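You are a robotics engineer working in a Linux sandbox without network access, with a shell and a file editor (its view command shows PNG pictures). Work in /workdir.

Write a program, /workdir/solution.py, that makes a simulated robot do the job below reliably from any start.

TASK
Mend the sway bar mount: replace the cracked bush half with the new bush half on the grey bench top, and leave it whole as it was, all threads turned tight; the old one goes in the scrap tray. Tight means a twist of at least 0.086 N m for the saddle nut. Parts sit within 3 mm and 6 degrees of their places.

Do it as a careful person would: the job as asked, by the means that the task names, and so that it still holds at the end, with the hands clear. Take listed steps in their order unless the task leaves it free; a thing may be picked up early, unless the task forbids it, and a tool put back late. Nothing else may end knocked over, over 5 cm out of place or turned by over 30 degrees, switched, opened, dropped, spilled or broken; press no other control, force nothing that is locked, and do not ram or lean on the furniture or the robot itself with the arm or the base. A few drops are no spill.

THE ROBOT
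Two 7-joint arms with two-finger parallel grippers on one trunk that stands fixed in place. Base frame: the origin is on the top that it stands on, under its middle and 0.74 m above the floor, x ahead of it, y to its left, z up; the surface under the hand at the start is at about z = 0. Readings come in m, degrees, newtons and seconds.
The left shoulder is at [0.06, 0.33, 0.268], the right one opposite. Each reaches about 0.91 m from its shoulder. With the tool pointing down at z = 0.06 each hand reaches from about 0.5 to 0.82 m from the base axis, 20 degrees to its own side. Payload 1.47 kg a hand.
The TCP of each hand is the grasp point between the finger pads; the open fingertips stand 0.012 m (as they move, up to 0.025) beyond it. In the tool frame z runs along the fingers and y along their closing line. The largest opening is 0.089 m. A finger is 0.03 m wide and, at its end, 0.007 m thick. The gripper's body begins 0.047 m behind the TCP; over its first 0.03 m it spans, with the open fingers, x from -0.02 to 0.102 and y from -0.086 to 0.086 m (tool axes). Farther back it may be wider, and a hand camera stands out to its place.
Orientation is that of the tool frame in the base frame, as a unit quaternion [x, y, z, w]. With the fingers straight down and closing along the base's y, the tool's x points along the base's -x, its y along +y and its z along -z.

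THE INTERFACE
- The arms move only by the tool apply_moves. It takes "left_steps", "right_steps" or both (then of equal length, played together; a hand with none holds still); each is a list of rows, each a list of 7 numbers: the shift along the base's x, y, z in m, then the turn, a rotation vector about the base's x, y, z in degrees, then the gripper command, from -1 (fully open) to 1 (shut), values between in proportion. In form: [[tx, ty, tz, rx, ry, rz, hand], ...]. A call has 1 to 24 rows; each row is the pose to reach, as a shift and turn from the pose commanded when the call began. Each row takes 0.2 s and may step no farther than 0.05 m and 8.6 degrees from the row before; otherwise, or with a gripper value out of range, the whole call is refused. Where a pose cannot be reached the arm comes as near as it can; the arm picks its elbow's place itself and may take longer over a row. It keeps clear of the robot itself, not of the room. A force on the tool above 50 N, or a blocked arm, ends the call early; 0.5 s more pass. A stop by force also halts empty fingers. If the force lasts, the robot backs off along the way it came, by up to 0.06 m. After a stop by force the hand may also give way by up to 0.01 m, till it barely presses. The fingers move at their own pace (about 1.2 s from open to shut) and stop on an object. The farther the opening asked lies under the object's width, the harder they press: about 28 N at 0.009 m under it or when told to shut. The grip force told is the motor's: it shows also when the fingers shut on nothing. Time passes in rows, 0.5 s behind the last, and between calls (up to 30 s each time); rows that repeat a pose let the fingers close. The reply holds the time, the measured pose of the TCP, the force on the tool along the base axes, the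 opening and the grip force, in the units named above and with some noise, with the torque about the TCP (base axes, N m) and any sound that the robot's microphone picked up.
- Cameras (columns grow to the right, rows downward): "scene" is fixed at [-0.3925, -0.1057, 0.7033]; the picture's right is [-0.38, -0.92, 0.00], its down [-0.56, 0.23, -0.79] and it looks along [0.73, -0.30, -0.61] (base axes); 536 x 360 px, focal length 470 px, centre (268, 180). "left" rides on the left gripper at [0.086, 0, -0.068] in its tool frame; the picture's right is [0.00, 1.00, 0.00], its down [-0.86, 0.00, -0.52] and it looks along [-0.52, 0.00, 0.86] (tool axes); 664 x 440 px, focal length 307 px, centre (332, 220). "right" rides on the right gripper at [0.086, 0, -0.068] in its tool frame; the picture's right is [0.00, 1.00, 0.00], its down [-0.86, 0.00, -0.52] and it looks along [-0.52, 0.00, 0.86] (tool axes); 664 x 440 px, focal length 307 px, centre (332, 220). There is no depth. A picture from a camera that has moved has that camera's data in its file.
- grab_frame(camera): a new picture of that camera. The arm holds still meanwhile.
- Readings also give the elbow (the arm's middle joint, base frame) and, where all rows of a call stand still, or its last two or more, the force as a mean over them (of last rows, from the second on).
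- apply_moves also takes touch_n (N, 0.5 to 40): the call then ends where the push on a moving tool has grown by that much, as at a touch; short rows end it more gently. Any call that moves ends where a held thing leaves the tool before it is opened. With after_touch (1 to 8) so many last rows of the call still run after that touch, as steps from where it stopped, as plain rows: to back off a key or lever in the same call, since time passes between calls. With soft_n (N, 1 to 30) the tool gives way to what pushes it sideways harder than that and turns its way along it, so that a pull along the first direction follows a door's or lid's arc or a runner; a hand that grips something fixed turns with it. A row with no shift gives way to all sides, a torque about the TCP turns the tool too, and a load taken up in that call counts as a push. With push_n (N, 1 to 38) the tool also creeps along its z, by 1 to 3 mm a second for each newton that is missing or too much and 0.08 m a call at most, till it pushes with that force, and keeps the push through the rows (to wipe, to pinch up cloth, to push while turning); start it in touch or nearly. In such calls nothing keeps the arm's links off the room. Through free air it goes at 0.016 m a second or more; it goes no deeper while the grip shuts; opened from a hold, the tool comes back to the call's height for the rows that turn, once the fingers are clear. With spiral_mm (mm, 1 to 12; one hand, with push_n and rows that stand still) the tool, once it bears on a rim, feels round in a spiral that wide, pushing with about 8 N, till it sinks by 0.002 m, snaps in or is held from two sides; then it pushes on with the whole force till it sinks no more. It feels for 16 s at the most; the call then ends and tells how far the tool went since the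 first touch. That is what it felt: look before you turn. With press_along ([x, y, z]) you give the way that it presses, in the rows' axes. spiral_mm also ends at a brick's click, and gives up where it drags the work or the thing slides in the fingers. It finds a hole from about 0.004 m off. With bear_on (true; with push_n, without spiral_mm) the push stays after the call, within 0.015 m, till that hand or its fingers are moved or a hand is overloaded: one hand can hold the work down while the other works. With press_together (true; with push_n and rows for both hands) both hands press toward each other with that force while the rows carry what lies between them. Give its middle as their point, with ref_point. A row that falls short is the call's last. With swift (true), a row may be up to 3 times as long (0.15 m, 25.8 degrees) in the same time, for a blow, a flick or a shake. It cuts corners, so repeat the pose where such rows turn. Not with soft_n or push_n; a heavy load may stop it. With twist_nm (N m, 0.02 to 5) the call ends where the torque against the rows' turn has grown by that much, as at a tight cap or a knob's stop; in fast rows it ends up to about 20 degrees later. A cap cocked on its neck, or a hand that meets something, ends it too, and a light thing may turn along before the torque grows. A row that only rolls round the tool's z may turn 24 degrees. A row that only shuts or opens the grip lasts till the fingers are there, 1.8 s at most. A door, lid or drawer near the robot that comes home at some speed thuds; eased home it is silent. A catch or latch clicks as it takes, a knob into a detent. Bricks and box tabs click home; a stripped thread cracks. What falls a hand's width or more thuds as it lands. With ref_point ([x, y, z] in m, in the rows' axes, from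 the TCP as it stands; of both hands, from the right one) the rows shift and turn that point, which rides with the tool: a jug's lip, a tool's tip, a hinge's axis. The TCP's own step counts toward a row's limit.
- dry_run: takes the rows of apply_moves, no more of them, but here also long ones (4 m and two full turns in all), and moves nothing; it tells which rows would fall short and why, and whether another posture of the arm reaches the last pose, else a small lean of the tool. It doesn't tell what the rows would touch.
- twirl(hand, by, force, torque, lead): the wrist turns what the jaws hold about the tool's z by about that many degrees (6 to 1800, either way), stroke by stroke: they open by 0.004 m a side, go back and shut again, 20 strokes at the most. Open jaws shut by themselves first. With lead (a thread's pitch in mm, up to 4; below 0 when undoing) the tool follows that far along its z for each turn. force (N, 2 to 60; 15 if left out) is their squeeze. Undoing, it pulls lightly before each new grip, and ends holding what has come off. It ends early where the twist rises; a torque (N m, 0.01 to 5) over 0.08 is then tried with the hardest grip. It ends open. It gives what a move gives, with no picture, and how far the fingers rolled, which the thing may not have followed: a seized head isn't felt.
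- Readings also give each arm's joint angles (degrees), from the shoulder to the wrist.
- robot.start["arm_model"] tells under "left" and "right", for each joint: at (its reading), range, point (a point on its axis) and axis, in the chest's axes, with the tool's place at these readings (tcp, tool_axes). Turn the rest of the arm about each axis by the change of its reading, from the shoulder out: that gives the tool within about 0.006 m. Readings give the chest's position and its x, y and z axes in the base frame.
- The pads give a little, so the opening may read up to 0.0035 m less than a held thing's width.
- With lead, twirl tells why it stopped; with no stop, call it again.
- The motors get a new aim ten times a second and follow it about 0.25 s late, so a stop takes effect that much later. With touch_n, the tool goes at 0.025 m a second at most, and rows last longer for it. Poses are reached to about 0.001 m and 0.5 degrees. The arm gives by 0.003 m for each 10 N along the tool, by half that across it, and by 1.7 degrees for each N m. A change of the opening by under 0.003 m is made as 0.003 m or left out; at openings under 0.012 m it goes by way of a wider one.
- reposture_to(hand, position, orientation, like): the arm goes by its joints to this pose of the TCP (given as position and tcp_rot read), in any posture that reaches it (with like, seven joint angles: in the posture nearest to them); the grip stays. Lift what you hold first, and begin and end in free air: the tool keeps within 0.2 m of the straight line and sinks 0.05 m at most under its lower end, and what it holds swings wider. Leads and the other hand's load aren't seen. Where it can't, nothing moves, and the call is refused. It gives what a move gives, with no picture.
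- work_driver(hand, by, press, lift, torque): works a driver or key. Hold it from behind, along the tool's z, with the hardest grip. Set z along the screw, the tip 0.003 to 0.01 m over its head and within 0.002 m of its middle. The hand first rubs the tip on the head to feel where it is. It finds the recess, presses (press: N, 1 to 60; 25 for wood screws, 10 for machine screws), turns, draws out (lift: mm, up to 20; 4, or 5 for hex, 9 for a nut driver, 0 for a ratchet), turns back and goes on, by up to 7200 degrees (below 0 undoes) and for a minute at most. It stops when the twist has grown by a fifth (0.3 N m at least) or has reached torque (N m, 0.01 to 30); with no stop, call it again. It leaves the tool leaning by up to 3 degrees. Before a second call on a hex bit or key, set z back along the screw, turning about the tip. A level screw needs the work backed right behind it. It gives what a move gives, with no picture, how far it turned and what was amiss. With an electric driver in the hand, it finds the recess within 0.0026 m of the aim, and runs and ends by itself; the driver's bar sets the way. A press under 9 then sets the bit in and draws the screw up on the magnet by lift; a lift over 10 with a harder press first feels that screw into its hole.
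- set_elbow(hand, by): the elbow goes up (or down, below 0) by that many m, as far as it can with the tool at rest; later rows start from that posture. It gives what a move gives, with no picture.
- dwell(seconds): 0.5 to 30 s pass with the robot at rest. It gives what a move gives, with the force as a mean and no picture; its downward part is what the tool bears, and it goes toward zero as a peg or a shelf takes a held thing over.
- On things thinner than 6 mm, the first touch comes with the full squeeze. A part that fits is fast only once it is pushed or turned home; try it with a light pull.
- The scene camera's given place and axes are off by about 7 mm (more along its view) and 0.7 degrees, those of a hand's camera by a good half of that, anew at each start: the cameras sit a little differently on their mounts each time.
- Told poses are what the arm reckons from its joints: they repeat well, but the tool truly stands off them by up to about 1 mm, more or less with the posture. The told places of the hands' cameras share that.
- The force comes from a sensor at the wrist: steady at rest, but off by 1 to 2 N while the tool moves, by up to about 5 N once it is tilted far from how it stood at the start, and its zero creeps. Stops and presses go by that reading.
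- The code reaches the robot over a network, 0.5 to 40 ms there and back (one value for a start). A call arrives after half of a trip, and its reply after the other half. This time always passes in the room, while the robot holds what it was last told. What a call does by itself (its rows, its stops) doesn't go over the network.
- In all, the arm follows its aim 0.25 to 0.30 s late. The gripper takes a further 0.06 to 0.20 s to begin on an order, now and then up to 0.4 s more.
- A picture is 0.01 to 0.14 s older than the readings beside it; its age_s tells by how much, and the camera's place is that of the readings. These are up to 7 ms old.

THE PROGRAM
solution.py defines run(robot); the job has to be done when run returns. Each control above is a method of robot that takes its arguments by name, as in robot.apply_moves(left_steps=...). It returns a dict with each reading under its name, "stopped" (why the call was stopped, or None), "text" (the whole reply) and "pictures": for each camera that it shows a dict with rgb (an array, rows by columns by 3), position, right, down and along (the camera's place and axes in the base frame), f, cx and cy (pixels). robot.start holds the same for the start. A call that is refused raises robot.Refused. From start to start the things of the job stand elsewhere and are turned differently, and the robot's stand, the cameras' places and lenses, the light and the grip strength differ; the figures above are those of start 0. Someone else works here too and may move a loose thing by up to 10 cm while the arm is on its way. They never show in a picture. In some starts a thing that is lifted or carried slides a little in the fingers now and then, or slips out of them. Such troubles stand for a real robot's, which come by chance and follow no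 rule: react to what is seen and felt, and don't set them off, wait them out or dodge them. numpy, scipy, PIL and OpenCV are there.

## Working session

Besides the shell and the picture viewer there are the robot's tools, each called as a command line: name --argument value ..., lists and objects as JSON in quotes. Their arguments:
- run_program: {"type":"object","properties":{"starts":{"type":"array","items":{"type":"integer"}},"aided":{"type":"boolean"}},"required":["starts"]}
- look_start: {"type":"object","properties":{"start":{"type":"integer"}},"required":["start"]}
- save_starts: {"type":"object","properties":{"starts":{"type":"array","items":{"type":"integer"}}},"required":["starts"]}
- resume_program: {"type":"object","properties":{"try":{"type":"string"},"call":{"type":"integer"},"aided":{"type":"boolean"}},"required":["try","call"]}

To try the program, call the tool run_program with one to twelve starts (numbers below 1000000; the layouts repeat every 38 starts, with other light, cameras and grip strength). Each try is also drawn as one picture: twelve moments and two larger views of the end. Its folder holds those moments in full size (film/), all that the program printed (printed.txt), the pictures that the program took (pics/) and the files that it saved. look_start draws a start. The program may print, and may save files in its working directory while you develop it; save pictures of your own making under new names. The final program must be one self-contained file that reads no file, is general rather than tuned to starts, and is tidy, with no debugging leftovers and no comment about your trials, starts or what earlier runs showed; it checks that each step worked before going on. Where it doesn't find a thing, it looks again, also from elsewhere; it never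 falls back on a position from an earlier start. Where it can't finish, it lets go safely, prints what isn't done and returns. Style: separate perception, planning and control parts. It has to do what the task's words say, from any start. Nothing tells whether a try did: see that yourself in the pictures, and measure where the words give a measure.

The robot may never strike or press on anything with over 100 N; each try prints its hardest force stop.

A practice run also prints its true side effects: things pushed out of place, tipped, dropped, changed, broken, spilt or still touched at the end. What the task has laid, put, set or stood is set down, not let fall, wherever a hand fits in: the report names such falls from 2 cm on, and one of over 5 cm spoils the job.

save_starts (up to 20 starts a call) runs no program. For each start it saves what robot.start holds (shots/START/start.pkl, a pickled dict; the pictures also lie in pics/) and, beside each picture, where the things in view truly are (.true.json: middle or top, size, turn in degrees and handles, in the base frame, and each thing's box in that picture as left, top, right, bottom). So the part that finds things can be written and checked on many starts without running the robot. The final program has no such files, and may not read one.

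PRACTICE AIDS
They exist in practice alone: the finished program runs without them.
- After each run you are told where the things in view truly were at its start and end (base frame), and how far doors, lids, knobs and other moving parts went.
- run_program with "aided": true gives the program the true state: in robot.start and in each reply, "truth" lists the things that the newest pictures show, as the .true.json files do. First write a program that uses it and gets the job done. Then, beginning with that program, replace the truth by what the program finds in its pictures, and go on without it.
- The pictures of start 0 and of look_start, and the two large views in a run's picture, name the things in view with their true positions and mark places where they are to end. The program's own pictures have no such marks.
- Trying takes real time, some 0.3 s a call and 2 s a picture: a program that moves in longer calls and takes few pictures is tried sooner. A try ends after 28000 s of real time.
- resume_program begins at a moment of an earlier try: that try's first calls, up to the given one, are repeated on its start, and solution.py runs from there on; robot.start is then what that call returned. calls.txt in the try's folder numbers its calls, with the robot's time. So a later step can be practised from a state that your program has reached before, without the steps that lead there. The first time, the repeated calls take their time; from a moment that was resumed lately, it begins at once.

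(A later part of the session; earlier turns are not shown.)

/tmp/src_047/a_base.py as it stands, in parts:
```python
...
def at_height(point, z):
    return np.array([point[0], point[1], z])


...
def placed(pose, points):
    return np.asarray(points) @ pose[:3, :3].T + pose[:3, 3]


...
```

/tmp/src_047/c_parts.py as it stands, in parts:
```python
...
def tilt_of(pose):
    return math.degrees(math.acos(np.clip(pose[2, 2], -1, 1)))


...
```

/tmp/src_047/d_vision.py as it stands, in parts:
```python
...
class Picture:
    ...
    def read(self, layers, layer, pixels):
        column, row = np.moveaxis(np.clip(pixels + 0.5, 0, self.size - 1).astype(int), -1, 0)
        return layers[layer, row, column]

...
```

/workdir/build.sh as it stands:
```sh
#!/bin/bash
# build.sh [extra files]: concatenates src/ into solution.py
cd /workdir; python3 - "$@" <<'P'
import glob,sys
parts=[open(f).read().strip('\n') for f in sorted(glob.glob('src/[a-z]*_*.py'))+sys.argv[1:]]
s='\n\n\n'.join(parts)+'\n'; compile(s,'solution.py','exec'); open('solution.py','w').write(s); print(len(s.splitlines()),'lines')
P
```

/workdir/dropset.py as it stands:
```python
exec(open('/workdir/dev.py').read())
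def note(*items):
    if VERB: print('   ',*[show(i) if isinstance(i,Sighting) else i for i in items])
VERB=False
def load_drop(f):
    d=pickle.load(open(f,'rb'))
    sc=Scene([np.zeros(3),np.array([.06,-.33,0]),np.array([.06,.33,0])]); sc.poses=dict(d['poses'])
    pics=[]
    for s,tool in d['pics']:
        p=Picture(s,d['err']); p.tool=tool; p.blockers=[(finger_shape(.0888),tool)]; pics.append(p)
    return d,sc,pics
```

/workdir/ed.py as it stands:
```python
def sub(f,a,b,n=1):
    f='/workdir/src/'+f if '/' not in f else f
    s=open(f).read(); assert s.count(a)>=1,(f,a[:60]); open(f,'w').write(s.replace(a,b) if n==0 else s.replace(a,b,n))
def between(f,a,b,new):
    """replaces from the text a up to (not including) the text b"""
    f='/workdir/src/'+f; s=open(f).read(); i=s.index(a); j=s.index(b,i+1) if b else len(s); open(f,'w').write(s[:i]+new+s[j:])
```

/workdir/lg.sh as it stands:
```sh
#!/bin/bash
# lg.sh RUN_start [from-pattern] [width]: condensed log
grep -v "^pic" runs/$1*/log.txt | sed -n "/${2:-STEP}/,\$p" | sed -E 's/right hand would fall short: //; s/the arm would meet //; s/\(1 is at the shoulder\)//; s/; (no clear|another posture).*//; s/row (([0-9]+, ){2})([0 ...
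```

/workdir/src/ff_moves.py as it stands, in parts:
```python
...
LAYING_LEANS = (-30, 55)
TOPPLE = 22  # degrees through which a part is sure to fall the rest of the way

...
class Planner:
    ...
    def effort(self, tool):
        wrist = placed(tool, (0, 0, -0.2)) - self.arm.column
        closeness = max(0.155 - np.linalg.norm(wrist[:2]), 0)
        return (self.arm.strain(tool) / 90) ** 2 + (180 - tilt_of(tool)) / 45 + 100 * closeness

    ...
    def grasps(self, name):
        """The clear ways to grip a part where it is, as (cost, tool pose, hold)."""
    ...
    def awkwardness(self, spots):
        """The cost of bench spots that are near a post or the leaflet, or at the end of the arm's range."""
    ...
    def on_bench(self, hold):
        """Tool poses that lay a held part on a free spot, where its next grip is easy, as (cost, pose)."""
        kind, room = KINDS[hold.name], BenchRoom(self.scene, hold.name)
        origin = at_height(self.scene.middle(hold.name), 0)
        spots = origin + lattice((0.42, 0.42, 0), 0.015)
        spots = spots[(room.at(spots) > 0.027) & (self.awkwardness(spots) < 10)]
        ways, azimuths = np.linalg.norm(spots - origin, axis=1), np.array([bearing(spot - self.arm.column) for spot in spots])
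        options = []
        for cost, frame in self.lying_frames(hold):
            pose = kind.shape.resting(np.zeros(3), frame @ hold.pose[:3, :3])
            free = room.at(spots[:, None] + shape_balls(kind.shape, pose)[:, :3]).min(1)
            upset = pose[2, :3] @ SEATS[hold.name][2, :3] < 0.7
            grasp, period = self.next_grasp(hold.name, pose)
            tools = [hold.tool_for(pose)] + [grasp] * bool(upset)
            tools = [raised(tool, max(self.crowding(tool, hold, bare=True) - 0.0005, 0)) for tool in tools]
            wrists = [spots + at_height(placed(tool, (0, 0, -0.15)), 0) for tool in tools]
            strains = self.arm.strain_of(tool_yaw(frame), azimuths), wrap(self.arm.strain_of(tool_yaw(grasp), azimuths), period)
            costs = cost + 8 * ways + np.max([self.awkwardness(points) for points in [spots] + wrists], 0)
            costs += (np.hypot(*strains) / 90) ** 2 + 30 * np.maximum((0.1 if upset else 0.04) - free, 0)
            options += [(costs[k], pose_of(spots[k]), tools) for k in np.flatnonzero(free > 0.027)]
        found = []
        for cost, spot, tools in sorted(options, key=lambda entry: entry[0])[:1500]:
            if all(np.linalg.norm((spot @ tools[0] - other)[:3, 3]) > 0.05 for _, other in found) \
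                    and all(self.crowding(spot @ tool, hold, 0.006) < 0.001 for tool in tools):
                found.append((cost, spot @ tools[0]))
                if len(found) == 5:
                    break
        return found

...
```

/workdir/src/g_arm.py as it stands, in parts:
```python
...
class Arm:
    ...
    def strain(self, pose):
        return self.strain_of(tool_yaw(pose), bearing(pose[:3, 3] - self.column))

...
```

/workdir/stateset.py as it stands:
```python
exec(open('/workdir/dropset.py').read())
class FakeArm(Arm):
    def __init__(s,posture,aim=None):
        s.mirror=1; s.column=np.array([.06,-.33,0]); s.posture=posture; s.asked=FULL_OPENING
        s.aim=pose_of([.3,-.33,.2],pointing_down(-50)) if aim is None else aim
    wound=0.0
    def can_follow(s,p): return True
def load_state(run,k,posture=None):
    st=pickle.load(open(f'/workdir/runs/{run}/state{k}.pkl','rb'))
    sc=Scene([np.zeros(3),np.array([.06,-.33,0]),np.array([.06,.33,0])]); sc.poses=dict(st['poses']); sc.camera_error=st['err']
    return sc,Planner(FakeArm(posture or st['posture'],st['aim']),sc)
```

run_program --starts '[7,17,18,19,21,22]'

```text
start 7: the program crashed; ended at 317 s after 142 calls; force stops 0; side effects: bm bar is still touched; picture: runs/048_start7/film.png
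truly, at the start (base frame, m): bush half middle [0.331, -0.486, 0.014], turned -79.0 degrees; bar stub middle [0.212, -0.255, 0.048], turned -45.0 degrees; bush half middle [0.212, -0.255, 0.063], turned -45.0 degrees; saddle clamp middle [0.212, -0.255, 0.066], turned -45.0 degrees; saddle nut middle [0.165, -0.208, 0.061], turned -45.0 degrees; saddle nut middle [0.259, -0.301, 0.061], turned -45.0 degrees; cracked bush half middle [0.212, -0.255, 0.034], turned -45.0 degrees; tray top [0.466, -0.355, 0.004], turned -70.0 degrees; leaflet middle [0.322, -0.002, 0.133], turned -48.0 degrees; scrap tray middle [0.466, -0.355, 0.015], turned -70.0 degrees
truly, at the end (base frame, m): bush half middle [0.331, -0.486, 0.014], turned -79.0 degrees; bar stub middle [0.31, -0.226, 0.035], turned 33.0 degrees; bush half middle [0.273, -0.422, 0.014], turned -140.0 degrees; saddle clamp middle [0.423, -0.559, 0.017], turned -160.0 degrees; saddle nut middle [0.21, -0.149, 0.007], turned -70.0 degrees; saddle nut middle [0.334, -0.362, 0.007], turned -120.0 degrees; cracked bush half middle [0.212, -0.254, 0.034], turned -45.0 degrees; tray top [0.466, -0.355, 0.004], turned -70.0 degrees; scrap tray middle [0.466, -0.355, 0.015], turned -70.0 degrees; leaflet middle [0.322, -0.002, 0.133], turned -48.0 degrees
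MISHAP a move ended as blocked
Traceback (most recent call last):
  File "solution.py", line 2174, in run
    job.attempt(step)
    ~~~~~~~~~~~^^^^^^
  File "solution.py", line 1883, in attempt
    return step()
  File "solution.py", line 1939, in take_off
    hand.set_aside()
    ~~~~~~~~~~~~~~^^
  File "solution.py", line 1760, in set_aside
    goal = self.carry(self.planner.on_bench)
  File "solution.py", line 1712, in carry
    plan = self.planner.delivery(self.hold, places_for(self.hold), self.arm.aim, self.arm.wound)
  File "solution.py", line 1366, in delivery
    if self.arm.can_follow(list(before) + route + beyond):
       ~~~~~~~~~~~~~~~~~~~^^^^^^^^^^^^^^^^^^^^^^^^^^^^^^^
  File "solution.py", line 2216, in _canlog
    if not ok: note('no:',poses[-1][:3,3],round(self.strain(poses[-1])),box[0][:260].replace('\n',' '))
                                                                        ~~~^^^
IndexError: list index out of range

start 17: the program ran to its end; ended at 722 s after 368 calls; force stops 0; side effects: none; picture: runs/048_start17/film.png
truly, at the start (base frame, m): bush half middle [0.321, -0.194, 0.014], turned 60.0 degrees; bar stub middle [0.212, -0.255, 0.048], turned -45.0 degrees; bush half middle [0.212, -0.255, 0.063], turned -45.0 degrees; saddle clamp middle [0.212, -0.255, 0.066], turned -45.0 degrees; saddle nut middle [0.165, -0.208, 0.061], turned -45.0 degrees; saddle nut middle [0.259, -0.301, 0.061], turned -45.0 degrees; cracked bush half middle [0.212, -0.255, 0.034], turned -45.0 degrees; tray top [0.374, -0.508, 0.004], turned -79.0 degrees; scrap tray middle [0.374, -0.508, 0.015], turned -79.0 degrees; leaflet middle [0.513, -0.126, 0.133], turned -49.0 degrees
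truly, at the end (base frame, m): bush half middle [0.213, -0.254, 0.034], turned 135.0 degrees; bar stub middle [0.213, -0.254, 0.048], turned -45.0 degrees; bush half middle [0.213, -0.255, 0.062], turned -45.0 degrees; saddle clamp middle [0.213, -0.255, 0.066], turned -45.0 degrees; saddle nut middle [0.165, -0.208, 0.061], turned 43.0 degrees; saddle nut middle [0.259, -0.301, 0.061], turned -19.0 degrees; cracked bush half middle [0.375, -0.506, 0.018], turned -80.0 degrees; tray top [0.374, -0.507, 0.004], turned -79.0 degrees; leaflet middle [0.513, -0.126, 0.133], turned -49.0 degrees; scrap tray middle [0.374, -0.507, 0.015], turned -79.0 degrees
The mount is mended.

start 18: the program ran to its end; ended at 792 s after 421 calls; force stops 0; side effects: none; picture: runs/048_start18/film.png
truly, at the start (base frame, m): bush half middle [0.215, -0.419, 0.014], turned 147.0 degrees; bar stub middle [0.212, -0.255, 0.048], turned -45.0 degrees; bush half middle [0.212, -0.255, 0.063], turned -45.0 degrees; saddle clamp middle [0.212, -0.255, 0.066], turned -45.0 degrees; saddle nut middle [0.165, -0.208, 0.061], turned -45.0 degrees; saddle nut middle [0.259, -0.301, 0.061], turned -45.0 degrees; cracked bush half middle [0.212, -0.255, 0.034], turned -45.0 degrees; tray top [0.412, -0.37, 0.004], turned -36.0 degrees; leaflet middle [0.401, -0.039, 0.133], turned -34.0 degrees; scrap tray middle [0.412, -0.37, 0.015], turned -36.0 degrees
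truly, at the end (base frame, m): bush half middle [0.212, -0.255, 0.034], turned -45.0 degrees; bar stub middle [0.212, -0.254, 0.047], turned -45.0 degrees; bush half middle [0.213, -0.255, 0.062], turned -45.0 degrees; saddle clamp middle [0.213, -0.255, 0.066], turned -45.0 degrees; saddle nut middle [0.165, -0.208, 0.061], turned 40.0 degrees; saddle nut middle [0.259, -0.301, 0.061], turned -80.0 degrees; cracked bush half middle [0.413, -0.37, 0.018], turned -60.0 degrees; tray top [0.413, -0.37, 0.004], turned -36.0 degrees; leaflet middle [0.401, -0.039, 0.133], turned -34.0 degrees; scrap tray middle [0.413, -0.37, 0.015], turned -36.0 degrees
MISHAP the first nut is not tight on its seat
The mount is mended.

start 19: the program ran to its end; ended at 723 s after 375 calls; force stops 0; side effects: none; picture: runs/048_start19/film.png
truly, at the start (base frame, m): bush half middle [0.186, -0.448, 0.014], turned 111.0 degrees; bar stub middle [0.212, -0.255, 0.048], turned -45.0 degrees; bush half middle [0.212, -0.255, 0.063], turned -45.0 degrees; saddle clamp middle [0.212, -0.255, 0.066], turned -45.0 degrees; saddle nut middle [0.259, -0.301, 0.061], turned -45.0 degrees; cracked bush half middle [0.212, -0.255, 0.034], turned -45.0 degrees; tray top [0.444, -0.538, 0.004], turned -56.0 degrees; leaflet middle [0.465, -0.045, 0.133], turned -41.0 degrees; scrap tray middle [0.444, -0.538, 0.015], turned -56.0 degrees
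truly, at the end (base frame, m): bush half middle [0.211, -0.255, 0.033], turned -45.0 degrees; bar stub middle [0.212, -0.254, 0.047], turned -45.0 degrees; bush half middle [0.213, -0.255, 0.061], turned -45.0 degrees; saddle clamp middle [0.213, -0.254, 0.066], turned -45.0 degrees; saddle nut middle [0.165, -0.208, 0.061], turned 45.0 degrees; saddle nut middle [0.259, -0.301, 0.061], turned -84.0 degrees; cracked bush half middle [0.443, -0.536, 0.018], turned -80.0 degrees; tray top [0.444, -0.538, 0.004], turned -56.0 degrees; leaflet middle [0.465, -0.045, 0.133], turned -41.0 degrees; scrap tray middle [0.444, -0.538, 0.015], turned -56.0 degrees
The mount is mended.

start 21: the program ran to its end; ended at 759 s after 407 calls; force stops 0; side effects: none; picture: runs/048_start21/film.png
truly, at the start (base frame, m): bush half middle [0.296, -0.508, 0.014], turned 20.0 degrees; bar stub middle [0.212, -0.255, 0.048], turned -45.0 degrees; bush half middle [0.212, -0.255, 0.063], turned -45.0 degrees; saddle clamp middle [0.212, -0.255, 0.066], turned -45.0 degrees; saddle nut middle [0.165, -0.208, 0.061], turned -45.0 degrees; saddle nut middle [0.259, -0.301, 0.061], turned -45.0 degrees; cracked bush half middle [0.212, -0.255, 0.034], turned -45.0 degrees; tray top [0.559, -0.367, 0.004], turned -26.0 degrees; leaflet middle [0.329, -0.024, 0.133], turned -60.0 degrees; scrap tray middle [0.559, -0.367, 0.015], turned -26.0 degrees
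truly, at the end (base frame, m): bush half middle [0.212, -0.255, 0.033], turned 135.0 degrees; bar stub middle [0.212, -0.254, 0.047], turned -45.0 degrees; bush half middle [0.213, -0.254, 0.061], turned -45.0 degrees; saddle clamp middle [0.213, -0.254, 0.066], turned -45.0 degrees; saddle nut middle [0.165, -0.208, 0.061], turned 107.0 degrees; saddle nut middle [0.259, -0.301, 0.061], turned -18.0 degrees; cracked bush half middle [0.558, -0.367, 0.018], turned -60.0 degrees; tray top [0.559, -0.367, 0.004], turned -26.0 degrees; leaflet middle [0.329, -0.024, 0.133], turned -60.0 degrees; scrap tray middle [0.559, -0.367, 0.015], turned -26.0 degrees
MISHAP the clamp left the fingers
The mount is mended.

start 22: the program ran to its end; ended at 743 s after 387 calls; force stops 0; side effects: none; picture: runs/048_start22/film.png
truly, at the start (base frame, m): bush half middle [0.367, -0.333, 0.014], turned -72.0 degrees; bar stub middle [0.212, -0.255, 0.048], turned -45.0 degrees; bush half middle [0.212, -0.255, 0.063], turned -45.0 degrees; saddle clamp middle [0.212, -0.255, 0.066], turned -45.0 degrees; saddle nut middle [0.165, -0.208, 0.061], turned -45.0 degrees; saddle nut middle [0.259, -0.301, 0.061], turned -45.0 degrees; cracked bush half middle [0.212, -0.255, 0.034], turned -45.0 degrees; tray top [0.437, -0.454, 0.004], turned -44.0 degrees; leaflet middle [0.472, -0.073, 0.133], turned -35.0 degrees; scrap tray middle [0.437, -0.454, 0.015], turned -44.0 degrees
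truly, at the end (base frame, m): bush half middle [0.212, -0.255, 0.034], turned -45.0 degrees; bar stub middle [0.212, -0.255, 0.048], turned -45.0 degrees; bush half middle [0.212, -0.255, 0.062], turned -45.0 degrees; saddle clamp middle [0.213, -0.255, 0.066], turned -45.0 degrees; saddle nut middle [0.165, -0.208, 0.061], turned 43.0 degrees; saddle nut middle [0.259, -0.301, 0.061], turned -82.0 degrees; cracked bush half middle [0.434, -0.454, 0.018], turned -80.0 degrees; tray top [0.437, -0.454, 0.004], turned -44.0 degrees; leaflet middle [0.472, -0.073, 0.133], turned -35.0 degrees; scrap tray middle [0.437, -0.454, 0.015], turned -44.0 degrees
The mount is mended.
```

```bash
cd /workdir && python3 - <<'E'
from ed import *
sub('/workdir/devnote.py',"box[0][:260]","(box+['snag'])[0][:260]")
E
./lg.sh 048_start7 "take the bar" 260 2>/dev/null | tail -12; echo; awk '/^STEP tighten the first/,/^STEP tighten the second/' runs/048_start18/log.txt | cut -c1-200; tail -8 runs/048_start7/calls.txt | cut -c1-300
```

```text
STEP take the bar off 299.6 7
no: [0.3005, -0.2396, 0.0568] 79 row 17 (row 17: the robot's body; short by 0.033 m and 10.0 degrees
stand [ 2.113e-01 -2.570e-01  2.000e-04] y-45.4 t0.0 e0.71 c0.88 n377 s0.77 [0.8, 0.1, 0.3, 1.2, 0.8, -2.6]
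bar [ 0.2117 -0.2574  0.0483] y-45.5 t3.5 e0.75 c1.00 n226 s0.84
grip bar 0.0608 28.1 [-2.4, -0.3, 2.4] -16.8524 [-0.2, 0.1, 1.0]
!! blocked stopped in row 14 (right hand): the arm was blocked (arm near the robot's body); the commanded pose is now the measured one []
MISHAP a move ended as blocked

STEP tighten the first nut 490.1 13
pic t=494.7 real=539
first nut [ 0.2262 -0.1475 -0.    ] y79.8 t0.0 e0.78 c0.78 n126 s0.78
grip first nut 0.0168 27.8 [0.32, 0.21, -0.41] 62.1133 [0.4, 0.9, 0.2]
pic t=505.7 real=551
held first nut [ 0.1652 -0.2079  0.0865] y134.9 t0.3 e0.66 c0.66 n71 s0.66 0.0168 [-0.0, -0.1, 0.0, -0.5, 1.1, 0.8]
stand [ 0.2117 -0.2561  0.    ] y-45.2 t0.0 e0.78 c0.99 n337 s0.85 [0.6, -0.8, -0.1, 0.5, 0.6, -2.3]
down touch [0.1, 0.4, 7.8] [0.3, 0.1, -0.2]
pull 2.5 -6.82
stroke 7.5 0.01 [-0.6, 2.9, -0.3]
stroke 7.0 0.02 [-0.5, 2.8, -0.2]
stroke 6.5 0.0 [-0.9, 2.5, -0.4]
stroke 6.0 0.01 [-0.8, 2.9, -0.4]
stroke 5.5 0.01 [-0.8, 2.5, -0.3]
stroke 5.0 0.03 [-0.7, 2.7, -0.2]
stroke 4.5 -0.01 [-0.9, 2.7, -0.4]
stroke 4.0 0.0 [-0.6, 3.0, -0.3]
stroke 3.5 0.01 [-1.0, 2.9, -0.3]
stroke 3.0 0.0 [-0.4, 3.1, -0.3]
stroke 2.5 0.0 [-0.7, 3.3, -0.1]
stroke done 2.0 0.03 [0.2, 4.2, -0.5]
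stroke done 1.5 0.03 [0.0, 3.5, -0.4]
stroke twist 1.0 0.01 [1.5, 0.1, -0.3]
twists 0.01 [0.0, 0.0, -0.01, -0.02, -0.02, 0.02, 0.01, -0.02, -0.01, 0.02, 0.02, -0.01, 0.02, 0.01, -0.01, 0.0, 0.01, -0.01, -0.01, 0.01, -0.01, 0.0, 0.0, 0.05]
pic t=620.2 real=695
stand [ 2.123e-01 -2.561e-01  1.000e-04] y-45.3 t0.0 e0.75 c0.98 n490 s0.83 [0.5, -0.0, 0.1, 0.5, 0.2, -2.7]
first nut [ 0.1657 -0.2087  0.0545] y-69.1 t0.0 e0.74 c0.74 n127 s0.74
MISHAP the first nut is not tight on its seat
pic t=623.7 real=698
stand [ 2.126e-01 -2.559e-01  1.000e-04] y-45.4 t0.1 e0.77 c0.98 n480 s0.84 [0.3, 0.2, 0.0, 1.0, 0.3, -0.5]
first nut [ 0.1661 -0.2086  0.0543] y-68.4 t0.1 e0.76 c0.76 n127 s0.76
grip first nut 0.0172 27.6 [0.0, 1.5, -0.5] 32.7477 [-0.6, 0.3, -0.1]
stroke twist 0.3969 -0.11 [0.8, 1.6, -0.6]
twists 0.0 [0.0, 0.0, 0.07, 0.15, 0.2, 0.14, 0.18, 0.15, 0.18, 0.19]
pic t=646.1 real=730
stand [ 2.121e-01 -2.558e-01  1.000e-04] y-45.3 t0.1 e0.81 c0.97 n397 s0.87 [-0.5, 0.1, 0.0, -2.3, -0.5, 1.5]
first nut [ 0.1655 -0.2085  0.054 ] y-19.3 t0.1 e0.69 c0.69 n125 s0.69
STEP tighten the second nut 646.1 14
135 303.4 s grab_frame
136 305.2 s apply_moves
137 307.2 s apply_moves
138 309.1 s apply_moves
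139 309.2 s dry_run
140 311.8 s apply_moves
141 316.6 s apply_moves
142 317.4 s apply_moves
```

```bash
cd /workdir && cat > /tmp/b7.py <<'E'
exec(open('/workdir/stateset.py').read())
sc,p=load_state('048_start7',7)
for k,v in sc.poses.items(): print(k,v[:3,3].round(3))
for c,tool,hold in p.grasps('bar')[:6]:
    print('grasp c%.1f st%.0f'%(c,p.arm.strain(tool)),'lean',np.round(tool[:3,2],2))
    for c,place in p.on_bench(hold):
        w=placed(place,(0,0,-.2))-p.arm.column
        print('   c%.1f %s r%.2f wr%.2f lean%.0f st%.0f'%(c,(place@hold.pose)[:2,3].round(3),np.linalg.norm((place[:3,3]-p.arm.column)[:2]),np.linalg.norm(w[:2]),180-tilt_of(place),p.arm.strain(place)),np.round(place[:3,2],2))
E
python3 /tmp/b7.py; ls runs/048_start7/film
```

```text
stand [ 0.211 -0.257 -0.   ]
cracked half [ 0.21  -0.257  0.049]
bar [ 0.21  -0.257  0.048]
upper half [ 0.27  -0.421 -0.   ]
clamp [ 0.42  -0.557 -0.   ]
first nut [ 0.208 -0.152 -0.   ]
second nut [ 0.331 -0.362 -0.   ]
leaflet [ 0.323 -0.001  0.003]
tray [ 0.467 -0.355 -0.   ]
new half [ 0.332 -0.485  0.029]
grasp c0.7 st-5 lean [-0.35  0.36 -0.87]
   c5.3 [ 0.315 -0.227] r0.26 wr0.17 lean30 st-101 [ 0.38  0.32 -0.87]
   c6.2 [ 0.54  -0.227] r0.48 wr0.42 lean30 st-70 [ 0.25  0.43 -0.87]
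   c6.8 [ 0.585 -0.257] r0.52 wr0.47 lean30 st-66 [ 0.25  0.43 -0.87]
   c6.9 [ 0.57  -0.482] r0.54 wr0.56 lean30 st-21 [ 0.09  0.49 -0.87]
   c7.1 [ 0.615 -0.302] r0.55 wr0.54 lean30 st-41 [ 0.09  0.49 -0.87]
grasp c0.7 st-18 lean [ 0.35 -0.36 -0.87]
   c4.7 [ 0.315 -0.227] r0.26 wr0.17 lean30 st79 [ 0.38  0.32 -0.87]
   c5.6 [ 0.45  -0.632] r0.48 wr0.41 lean30 st16 [ 0.09 -0.49 -0.87]
   c6.0 [ 0.555 -0.242] r0.48 wr0.39 lean30 st70 [ 0.47  0.17 -0.87]
   c6.0 [ 0.57  -0.452] r0.51 wr0.45 lean30 st12 [ 0.25 -0.43 -0.87]
   c6.6 [ 0.585 -0.302] r0.51 wr0.41 lean30 st57 [ 0.5  -0.   -0.87]
grasp c3.9 st162 lean [ 0.35 -0.36 -0.87]
   c5.7 [ 0.3   -0.212] r0.25 wr0.15 lean30 st-105 [ 0.38  0.32 -0.87]
   c6.2 [ 0.54  -0.227] r0.48 wr0.42 lean30 st-70 [ 0.25  0.43 -0.87]
   c6.8 [ 0.585 -0.257] r0.52 wr0.47 lean30 st-66 [ 0.25  0.43 -0.87]
   c6.9 [ 0.57  -0.482] r0.54 wr0.56 lean30 st-21 [ 0.09  0.49 -0.87]
   c7.1 [ 0.615 -0.302] r0.55 wr0.54 lean30 st-41 [ 0.09  0.49 -0.87]
grasp c4.4 st175 lean [-0.35  0.36 -0.87]
   c4.7 [ 0.315 -0.227] r0.26 wr0.17 lean30 st79 [ 0.38  0.32 -0.87]
   c5.6 [ 0.45  -0.632] r0.48 wr0.41 lean30 st16 [ 0.09 -0.49 -0.87]
   c6.0 [ 0.555 -0.242] r0.48 wr0.39 lean30 st70 [ 0.47  0.17 -0.87]
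   c6.0 [ 0.57  -0.452] r0.51 wr0.45 lean30 st12 [ 0.25 -0.43 -0.87]
   c6.6 [ 0.585 -0.302] r0.51 wr0.41 lean30 st57 [ 0.5  -0.   -0.87]
grasp c4.5 st-21 lean [ 0.54 -0.54 -0.64]
   c6.1 [ 0.45  -0.632] r0.47 wr0.38 lean50 st15 [ 0.13 -0.75 -0.64]
   c6.4 [ 0.555 -0.242] r0.47 wr0.32 lean50 st71 [ 0.72  0.26 -0.64]
   c7.0 [ 0.57  -0.482] r0.53 wr0.54 lean50 st-27 [-0.13 -0.75 -0.64]
   c7.0 [ 0.585 -0.302] r0.50 wr0.34 lean50 st57 [ 0.77 -0.   -0.64]
   c7.3 [ 0.315 -0.227] r0.25 wr0.12 lean50 st80 [ 0.59  0.49 -0.64]
grasp c5.0 st-11 lean [-0. -0. -1.]
   c3.2 [ 0.3   -0.212] r0.27 wr0.27 lean0 st74 [-0. -0. -1.]
   c5.3 [ 0.45  -0.632] r0.49 wr0.49 lean0 st18 [-0.  0. -1.]
   c5.7 [ 0.57  -0.452] r0.52 wr0.52 lean0 st13 [-0.  0. -1.]
   c6.2 [ 0.585 -0.287] r0.53 wr0.53 lean0 st55 [-0.  0. -1.]
   c6.8 [ 0.615 -0.422] r0.56 wr0.56 lean0 st29 [-0.  0. -1.]
00_0s.png
01_29s.png
02_46s.png
03_69s.png
04_89s.png
05_109s.png
06_129s.png
07_153s.png
08_187s.png
09_228s.png
10_271s.png
11_317s.png
```

View /workdir/runs/048_start7/film.png

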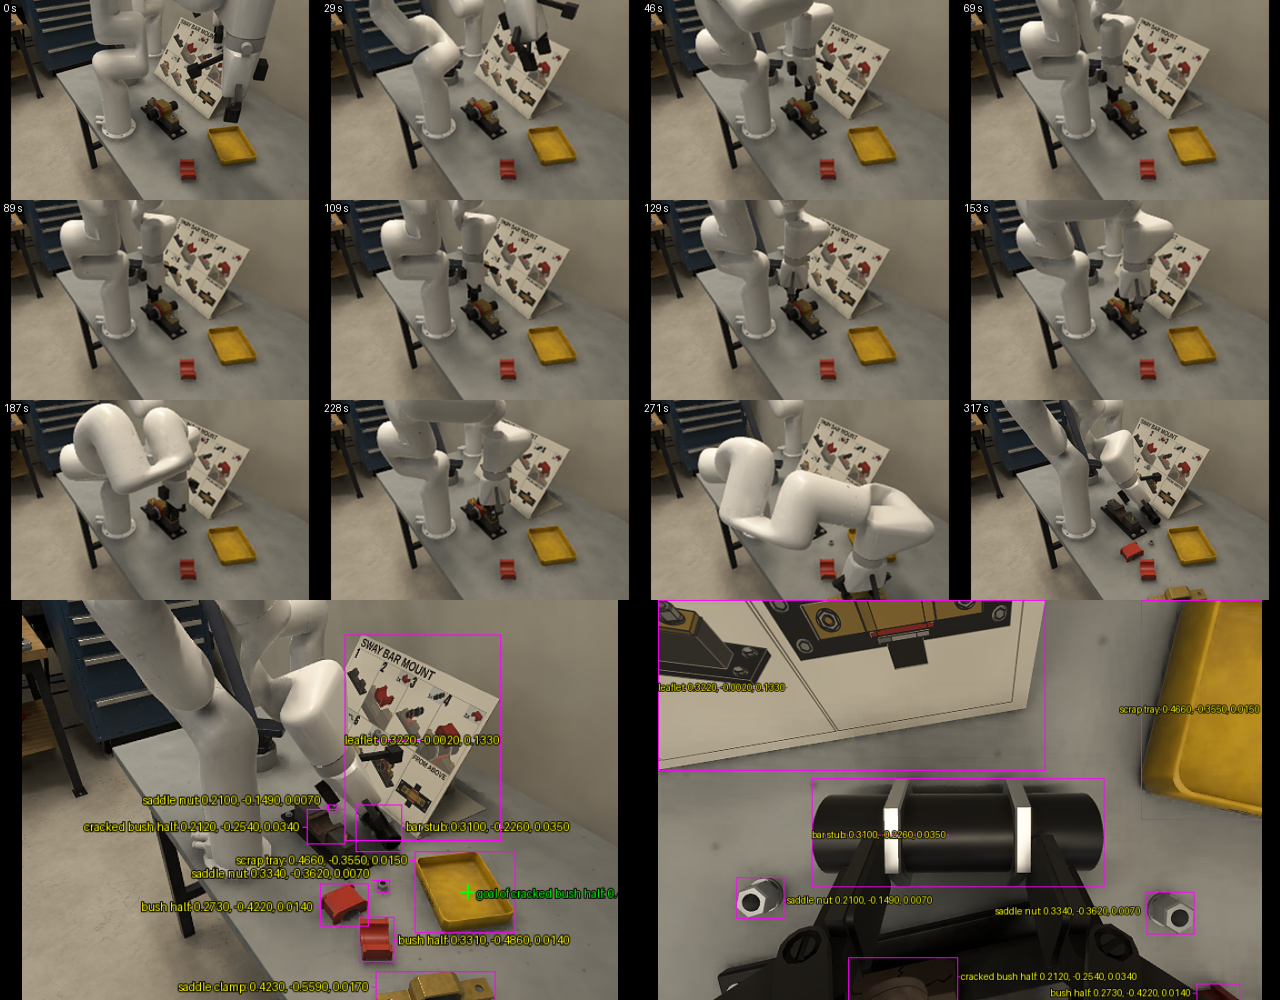

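```bash
cd /workdir && python3 - <<'E'
from ed import *
sub('ff_moves.py',"at_height(placed(tool, (0, 0, -0.15)), 0) for tool in tools]","at_height(placed(tool, WRIST), 0) for tool in tools]")
sub('ff_moves.py',"wrist = placed(tool, (0, 0, -0.2)) - self.arm.column","wrist = placed(tool, WRIST) - self.arm.column")
sub('ff_moves.py',"TOPPLE = 22","WRIST = (0, 0, -0.2)  # in the tool's frame\nTOPPLE = 22")
sub('ff_moves.py',"(np.hypot(*strains) / 90) ** 2","(np.hypot(*strains) / 75) ** 2")
E
python3 /tmp/b7.py | sed -n 11,24p; ./build.sh devnote.py
```

```text
grasp c0.7 st-5 lean [-0.35  0.36 -0.87]
   c6.7 [ 0.555 -0.242] r0.49 wr0.44 lean30 st-68 [ 0.25  0.43 -0.87]
   c7.2 [ 0.57  -0.482] r0.54 wr0.56 lean30 st-21 [ 0.09  0.49 -0.87]
   c7.3 [ 0.315 -0.227] r0.26 wr0.17 lean30 st-101 [ 0.38  0.32 -0.87]
   c7.3 [ 0.615 -0.302] r0.55 wr0.54 lean30 st-41 [ 0.09  0.49 -0.87]
   c8.0 [ 0.45  -0.632] r0.51 wr0.59 lean30 st19 [-0.09  0.49 -0.87]
grasp c0.7 st-18 lean [ 0.35 -0.36 -0.87]
   c5.6 [ 0.45  -0.632] r0.48 wr0.41 lean30 st16 [ 0.09 -0.49 -0.87]
   c6.0 [ 0.57  -0.452] r0.51 wr0.45 lean30 st12 [ 0.25 -0.43 -0.87]
   c6.3 [ 0.57  -0.257] r0.50 wr0.40 lean30 st52 [ 0.5  -0.   -0.87]
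   c6.5 [ 0.315 -0.227] r0.26 wr0.17 lean30 st79 [ 0.38  0.32 -0.87]
   c7.1 [ 0.6   -0.302] r0.52 wr0.42 lean30 st57 [ 0.5  -0.   -0.87]
grasp c3.9 st162 lean [ 0.35 -0.36 -0.87]
   c6.7 [ 0.555 -0.242] r0.49 wr0.44 lean30 st-68 [ 0.25  0.43 -0.87]
2223 lines
```

run_program --starts '[7,23,24,25,26,28,30,31]'

```text
start 7: the program ran to its end; ended at 770 s after 398 calls; force stops 0; side effects: none; picture: runs/049_start7/film.png
truly, at the start (base frame, m): bush half middle [0.331, -0.486, 0.014], turned -79.0 degrees; bar stub middle [0.212, -0.255, 0.048], turned -45.0 degrees; bush half middle [0.212, -0.255, 0.063], turned -45.0 degrees; saddle clamp middle [0.212, -0.255, 0.066], turned -45.0 degrees; saddle nut middle [0.165, -0.208, 0.061], turned -45.0 degrees; saddle nut middle [0.259, -0.301, 0.061], turned -45.0 degrees; cracked bush half middle [0.212, -0.255, 0.034], turned -45.0 degrees; tray top [0.466, -0.355, 0.004], turned -70.0 degrees; leaflet middle [0.322, -0.002, 0.133], turned -48.0 degrees; scrap tray middle [0.466, -0.355, 0.015], turned -70.0 degrees
truly, at the end (base frame, m): bush half middle [0.211, -0.255, 0.033], turned 135.0 degrees; bar stub middle [0.212, -0.254, 0.047], turned -45.0 degrees; bush half middle [0.213, -0.255, 0.061], turned -45.0 degrees; saddle clamp middle [0.212, -0.255, 0.066], turned -45.0 degrees; saddle nut middle [0.165, -0.208, 0.061], turned 104.0 degrees; saddle nut middle [0.259, -0.301, 0.061], turned -19.0 degrees; cracked bush half middle [0.471, -0.357, 0.018], turned -60.0 degrees; tray top [0.466, -0.355, 0.004], turned -70.0 degrees; leaflet middle [0.322, -0.002, 0.133], turned -48.0 degrees; scrap tray middle [0.466, -0.355, 0.015], turned -70.0 degrees
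The mount is mended.

start 23: the program ran to its end; ended at 761 s after 391 calls; force stops 0; side effects: none; picture: runs/049_start23/film.png
truly, at the start (base frame, m): bush half middle [0.301, -0.395, 0.014], turned 82.0 degrees; bar stub middle [0.212, -0.255, 0.048], turned -45.0 degrees; bush half middle [0.212, -0.255, 0.063], turned -45.0 degrees; saddle clamp middle [0.212, -0.255, 0.066], turned -45.0 degrees; saddle nut middle [0.165, -0.208, 0.061], turned -45.0 degrees; saddle nut middle [0.259, -0.301, 0.061], turned -45.0 degrees; cracked bush half middle [0.212, -0.255, 0.034], turned -45.0 degrees; tray top [0.454, -0.482, 0.004], turned 49.0 degrees; leaflet middle [0.377, -0.083, 0.133], turned -29.0 degrees; scrap tray middle [0.454, -0.482, 0.015], turned 49.0 degrees
truly, at the end (base frame, m): bush half middle [0.212, -0.255, 0.032], turned 135.0 degrees; bar stub middle [0.212, -0.254, 0.047], turned -45.0 degrees; bush half middle [0.213, -0.254, 0.062], turned -45.0 degrees; saddle clamp middle [0.213, -0.254, 0.066], turned -45.0 degrees; saddle nut middle [0.165, -0.208, 0.061], turned 45.0 degrees; saddle nut middle [0.259, -0.301, 0.061], turned -19.0 degrees; cracked bush half middle [0.453, -0.484, 0.018], turned -80.0 degrees; tray top [0.454, -0.482, 0.004], turned 49.0 degrees; leaflet middle [0.377, -0.083, 0.133], turned -29.0 degrees; scrap tray middle [0.454, -0.482, 0.015], turned 49.0 degrees
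MISHAP a move ended as short
The mount is mended.

start 24: the program ran to its end; ended at 787 s after 431 calls; force stops 0; side effects: none; picture: runs/049_start24/film.png
truly, at the start (base frame, m): bush half middle [0.25, -0.481, 0.014], turned -91.0 degrees; bar stub middle [0.212, -0.255, 0.048], turned -45.0 degrees; bush half middle [0.212, -0.255, 0.063], turned -45.0 degrees; saddle clamp middle [0.212, -0.255, 0.066], turned -45.0 degrees; saddle nut middle [0.165, -0.208, 0.061], turned -45.0 degrees; saddle nut middle [0.259, -0.301, 0.061], turned -45.0 degrees; cracked bush half middle [0.212, -0.255, 0.034], turned -45.0 degrees; tray top [0.427, -0.336, 0.004], turned -42.0 degrees; leaflet middle [0.522, -0.121, 0.133], turned -38.0 degrees; scrap tray middle [0.427, -0.336, 0.015], turned -42.0 degrees
truly, at the end (base frame, m): bush half middle [0.212, -0.255, 0.032], turned 135.0 degrees; bar stub middle [0.213, -0.254, 0.047], turned -45.0 degrees; bush half middle [0.212, -0.255, 0.061], turned -45.0 degrees; saddle clamp middle [0.212, -0.255, 0.066], turned -45.0 degrees; saddle nut middle [0.165, -0.208, 0.061], turned 45.0 degrees; saddle nut middle [0.259, -0.301, 0.061], turned -83.0 degrees; cracked bush half middle [0.429, -0.337, 0.018], turned -60.0 degrees; tray top [0.427, -0.336, 0.004], turned -42.0 degrees; scrap tray middle [0.427, -0.336, 0.015], turned -42.0 degrees; leaflet middle [0.522, -0.121, 0.133], turned -38.0 degrees
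The mount is mended.

start 25: the program ran to its end; ended at 863 s after 563 calls; force stops 0; side effects: none; picture: runs/049_start25/film.png
truly, at the start (base frame, m): bush half middle [0.236, -0.523, 0.014], turned -85.0 degrees; bar stub middle [0.212, -0.255, 0.048], turned -45.0 degrees; bush half middle [0.212, -0.255, 0.063], turned -45.0 degrees; saddle clamp middle [0.212, -0.255, 0.066], turned -45.0 degrees; saddle nut middle [0.165, -0.208, 0.061], turned -45.0 degrees; saddle nut middle [0.259, -0.301, 0.061], turned -45.0 degrees; cracked bush half middle [0.212, -0.255, 0.034], turned -45.0 degrees; tray top [0.375, -0.403, 0.004], turned -148.0 degrees; leaflet middle [0.373, -0.01, 0.133], turned -38.0 degrees; scrap tray middle [0.375, -0.403, 0.015], turned -148.0 degrees
truly, at the end (base frame, m): bush half middle [0.213, -0.254, 0.033], turned 135.0 degrees; bar stub middle [0.213, -0.254, 0.047], turned -45.0 degrees; bush half middle [0.212, -0.254, 0.061], turned -45.0 degrees; saddle clamp middle [0.212, -0.254, 0.066], turned -45.0 degrees; saddle nut middle [0.165, -0.208, 0.061], turned 42.0 degrees; saddle nut middle [0.259, -0.301, 0.061], turned -22.0 degrees; cracked bush half middle [0.379, -0.402, 0.018], turned -80.0 degrees; tray top [0.375, -0.403, 0.004], turned -148.0 degrees; scrap tray middle [0.375, -0.403, 0.015], turned -148.0 degrees; leaflet middle [0.373, -0.01, 0.133], turned -38.0 degrees
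MISHAP a move ended as short
MISHAP the bar needs another grip
The mount is mended.

start 26: the program ran to its end; ended at 720 s after 372 calls; force stops 0; side effects: none; picture: runs/049_start26/film.png
truly, at the start (base frame, m): bush half middle [0.209, -0.39, 0.014], turned -17.0 degrees; bar stub middle [0.212, -0.255, 0.048], turned -45.0 degrees; bush half middle [0.212, -0.255, 0.063], turned -45.0 degrees; saddle clamp middle [0.212, -0.255, 0.066], turned -45.0 degrees; saddle nut middle [0.165, -0.208, 0.061], turned -45.0 degrees; saddle nut middle [0.259, -0.301, 0.061], turned -45.0 degrees; cracked bush half middle [0.212, -0.255, 0.034], turned -45.0 degrees; tray top [0.355, -0.536, 0.004], turned -141.0 degrees; leaflet middle [0.413, -0.05, 0.133], turned -38.0 degrees; scrap tray middle [0.355, -0.536, 0.015], turned -141.0 degrees
truly, at the end (base frame, m): bush half middle [0.212, -0.255, 0.034], turned 135.0 degrees; bar stub middle [0.212, -0.255, 0.047], turned -45.0 degrees; bush half middle [0.213, -0.254, 0.062], turned -45.0 degrees; saddle clamp middle [0.212, -0.254, 0.066], turned -45.0 degrees; saddle nut middle [0.165, -0.208, 0.061], turned 106.0 degrees; saddle nut middle [0.259, -0.301, 0.061], turned -79.0 degrees; cracked bush half middle [0.354, -0.535, 0.018], turned -100.0 degrees; tray top [0.355, -0.536, 0.004], turned -141.0 degrees; leaflet middle [0.413, -0.05, 0.133], turned -38.0 degrees; scrap tray middle [0.355, -0.536, 0.015], turned -141.0 degrees
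The mount is mended.

start 28: the program ran to its end; ended at 773 s after 403 calls; force stops 0; side effects: none; picture: runs/049_start28/film.png
truly, at the start (base frame, m): bush half middle [0.32, -0.272, 0.014], turned -61.0 degrees; bar stub middle [0.212, -0.255, 0.048], turned -45.0 degrees; bush half middle [0.212, -0.255, 0.063], turned -45.0 degrees; saddle clamp middle [0.212, -0.255, 0.066], turned -45.0 degrees; saddle nut middle [0.165, -0.208, 0.061], turned -45.0 degrees; saddle nut middle [0.259, -0.301, 0.061], turned -45.0 degrees; cracked bush half middle [0.212, -0.255, 0.034], turned -45.0 degrees; tray top [0.407, -0.425, 0.004], turned -21.0 degrees; leaflet middle [0.331, 0.002, 0.133], turned -48.0 degrees; scrap tray middle [0.407, -0.425, 0.015], turned -21.0 degrees
truly, at the end (base frame, m): bush half middle [0.212, -0.255, 0.033], turned -45.0 degrees; bar stub middle [0.213, -0.254, 0.047], turned -45.0 degrees; bush half middle [0.213, -0.254, 0.061], turned -45.0 degrees; saddle clamp middle [0.213, -0.254, 0.066], turned -45.0 degrees; saddle nut middle [0.165, -0.208, 0.061], turned 104.0 degrees; saddle nut middle [0.259, -0.301, 0.061], turned -16.0 degrees; cracked bush half middle [0.408, -0.427, 0.018], turned -80.0 degrees; tray top [0.407, -0.425, 0.004], turned -21.0 degrees; leaflet middle [0.331, 0.002, 0.133], turned -48.0 degrees; scrap tray middle [0.407, -0.425, 0.015], turned -21.0 degrees
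MISHAP a move ended as short
MISHAP the bar left the fingers
The mount is mended.

start 30: the program ran to its end; ended at 736 s after 382 calls; force stops 0; side effects: none; picture: runs/049_start30/film.png
truly, at the start (base frame, m): bush half middle [0.37, -0.355, 0.014], turned 52.0 degrees; bar stub middle [0.212, -0.255, 0.048], turned -45.0 degrees; bush half middle [0.212, -0.255, 0.063], turned -45.0 degrees; saddle clamp middle [0.212, -0.255, 0.066], turned -45.0 degrees; saddle nut middle [0.165, -0.208, 0.061], turned -45.0 degrees; saddle nut middle [0.259, -0.301, 0.061], turned -45.0 degrees; cracked bush half middle [0.212, -0.255, 0.034], turned -45.0 degrees; tray top [0.399, -0.519, 0.004], turned -42.0 degrees; leaflet middle [0.382, 0.003, 0.133], turned -53.0 degrees; scrap tray middle [0.399, -0.519, 0.015], turned -42.0 degrees
truly, at the end (base frame, m): bush half middle [0.212, -0.255, 0.032], turned 135.0 degrees; bar stub middle [0.212, -0.254, 0.047], turned -45.0 degrees; bush half middle [0.213, -0.254, 0.061], turned -45.0 degrees; saddle clamp middle [0.213, -0.254, 0.066], turned -45.0 degrees; saddle nut middle [0.165, -0.208, 0.061], turned 46.0 degrees; saddle nut middle [0.259, -0.301, 0.061], turned -84.0 degrees; cracked bush half middle [0.398, -0.518, 0.018], turned -80.0 degrees; tray top [0.399, -0.519, 0.004], turned -42.0 degrees; leaflet middle [0.382, 0.003, 0.133], turned -53.0 degrees; scrap tray middle [0.399, -0.519, 0.015], turned -42.0 degrees
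The mount is mended.

start 31: the program ran to its end; ended at 717 s after 376 calls; force stops 0; side effects: none; picture: runs/049_start31/film.png
truly, at the start (base frame, m): bush half middle [0.233, -0.427, 0.014], turned -144.0 degrees; bar stub middle [0.212, -0.255, 0.048], turned -45.0 degrees; bush half middle [0.212, -0.255, 0.063], turned -45.0 degrees; saddle clamp middle [0.212, -0.255, 0.066], turned -45.0 degrees; saddle nut middle [0.165, -0.208, 0.061], turned -45.0 degrees; saddle nut middle [0.259, -0.301, 0.061], turned -45.0 degrees; cracked bush half middle [0.212, -0.255, 0.034], turned -45.0 degrees; tray top [0.441, -0.506, 0.004], turned -32.0 degrees; leaflet middle [0.37, 0.017, 0.133], turned -37.0 degrees; scrap tray middle [0.441, -0.506, 0.015], turned -32.0 degrees
truly, at the end (base frame, m): bush half middle [0.212, -0.255, 0.032], turned -45.0 degrees; bar stub middle [0.212, -0.255, 0.047], turned -45.0 degrees; bush half middle [0.212, -0.255, 0.061], turned -45.0 degrees; saddle clamp middle [0.212, -0.255, 0.066], turned -45.0 degrees; saddle nut middle [0.165, -0.208, 0.061], turned 44.0 degrees; saddle nut middle [0.259, -0.301, 0.061], turned -84.0 degrees; cracked bush half middle [0.441, -0.505, 0.018], turned -80.0 degrees; tray top [0.441, -0.506, 0.004], turned -32.0 degrees; leaflet middle [0.37, 0.017, 0.133], turned -37.0 degrees; scrap tray middle [0.441, -0.506, 0.015], turned -32.0 degrees
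The mount is mended.
```

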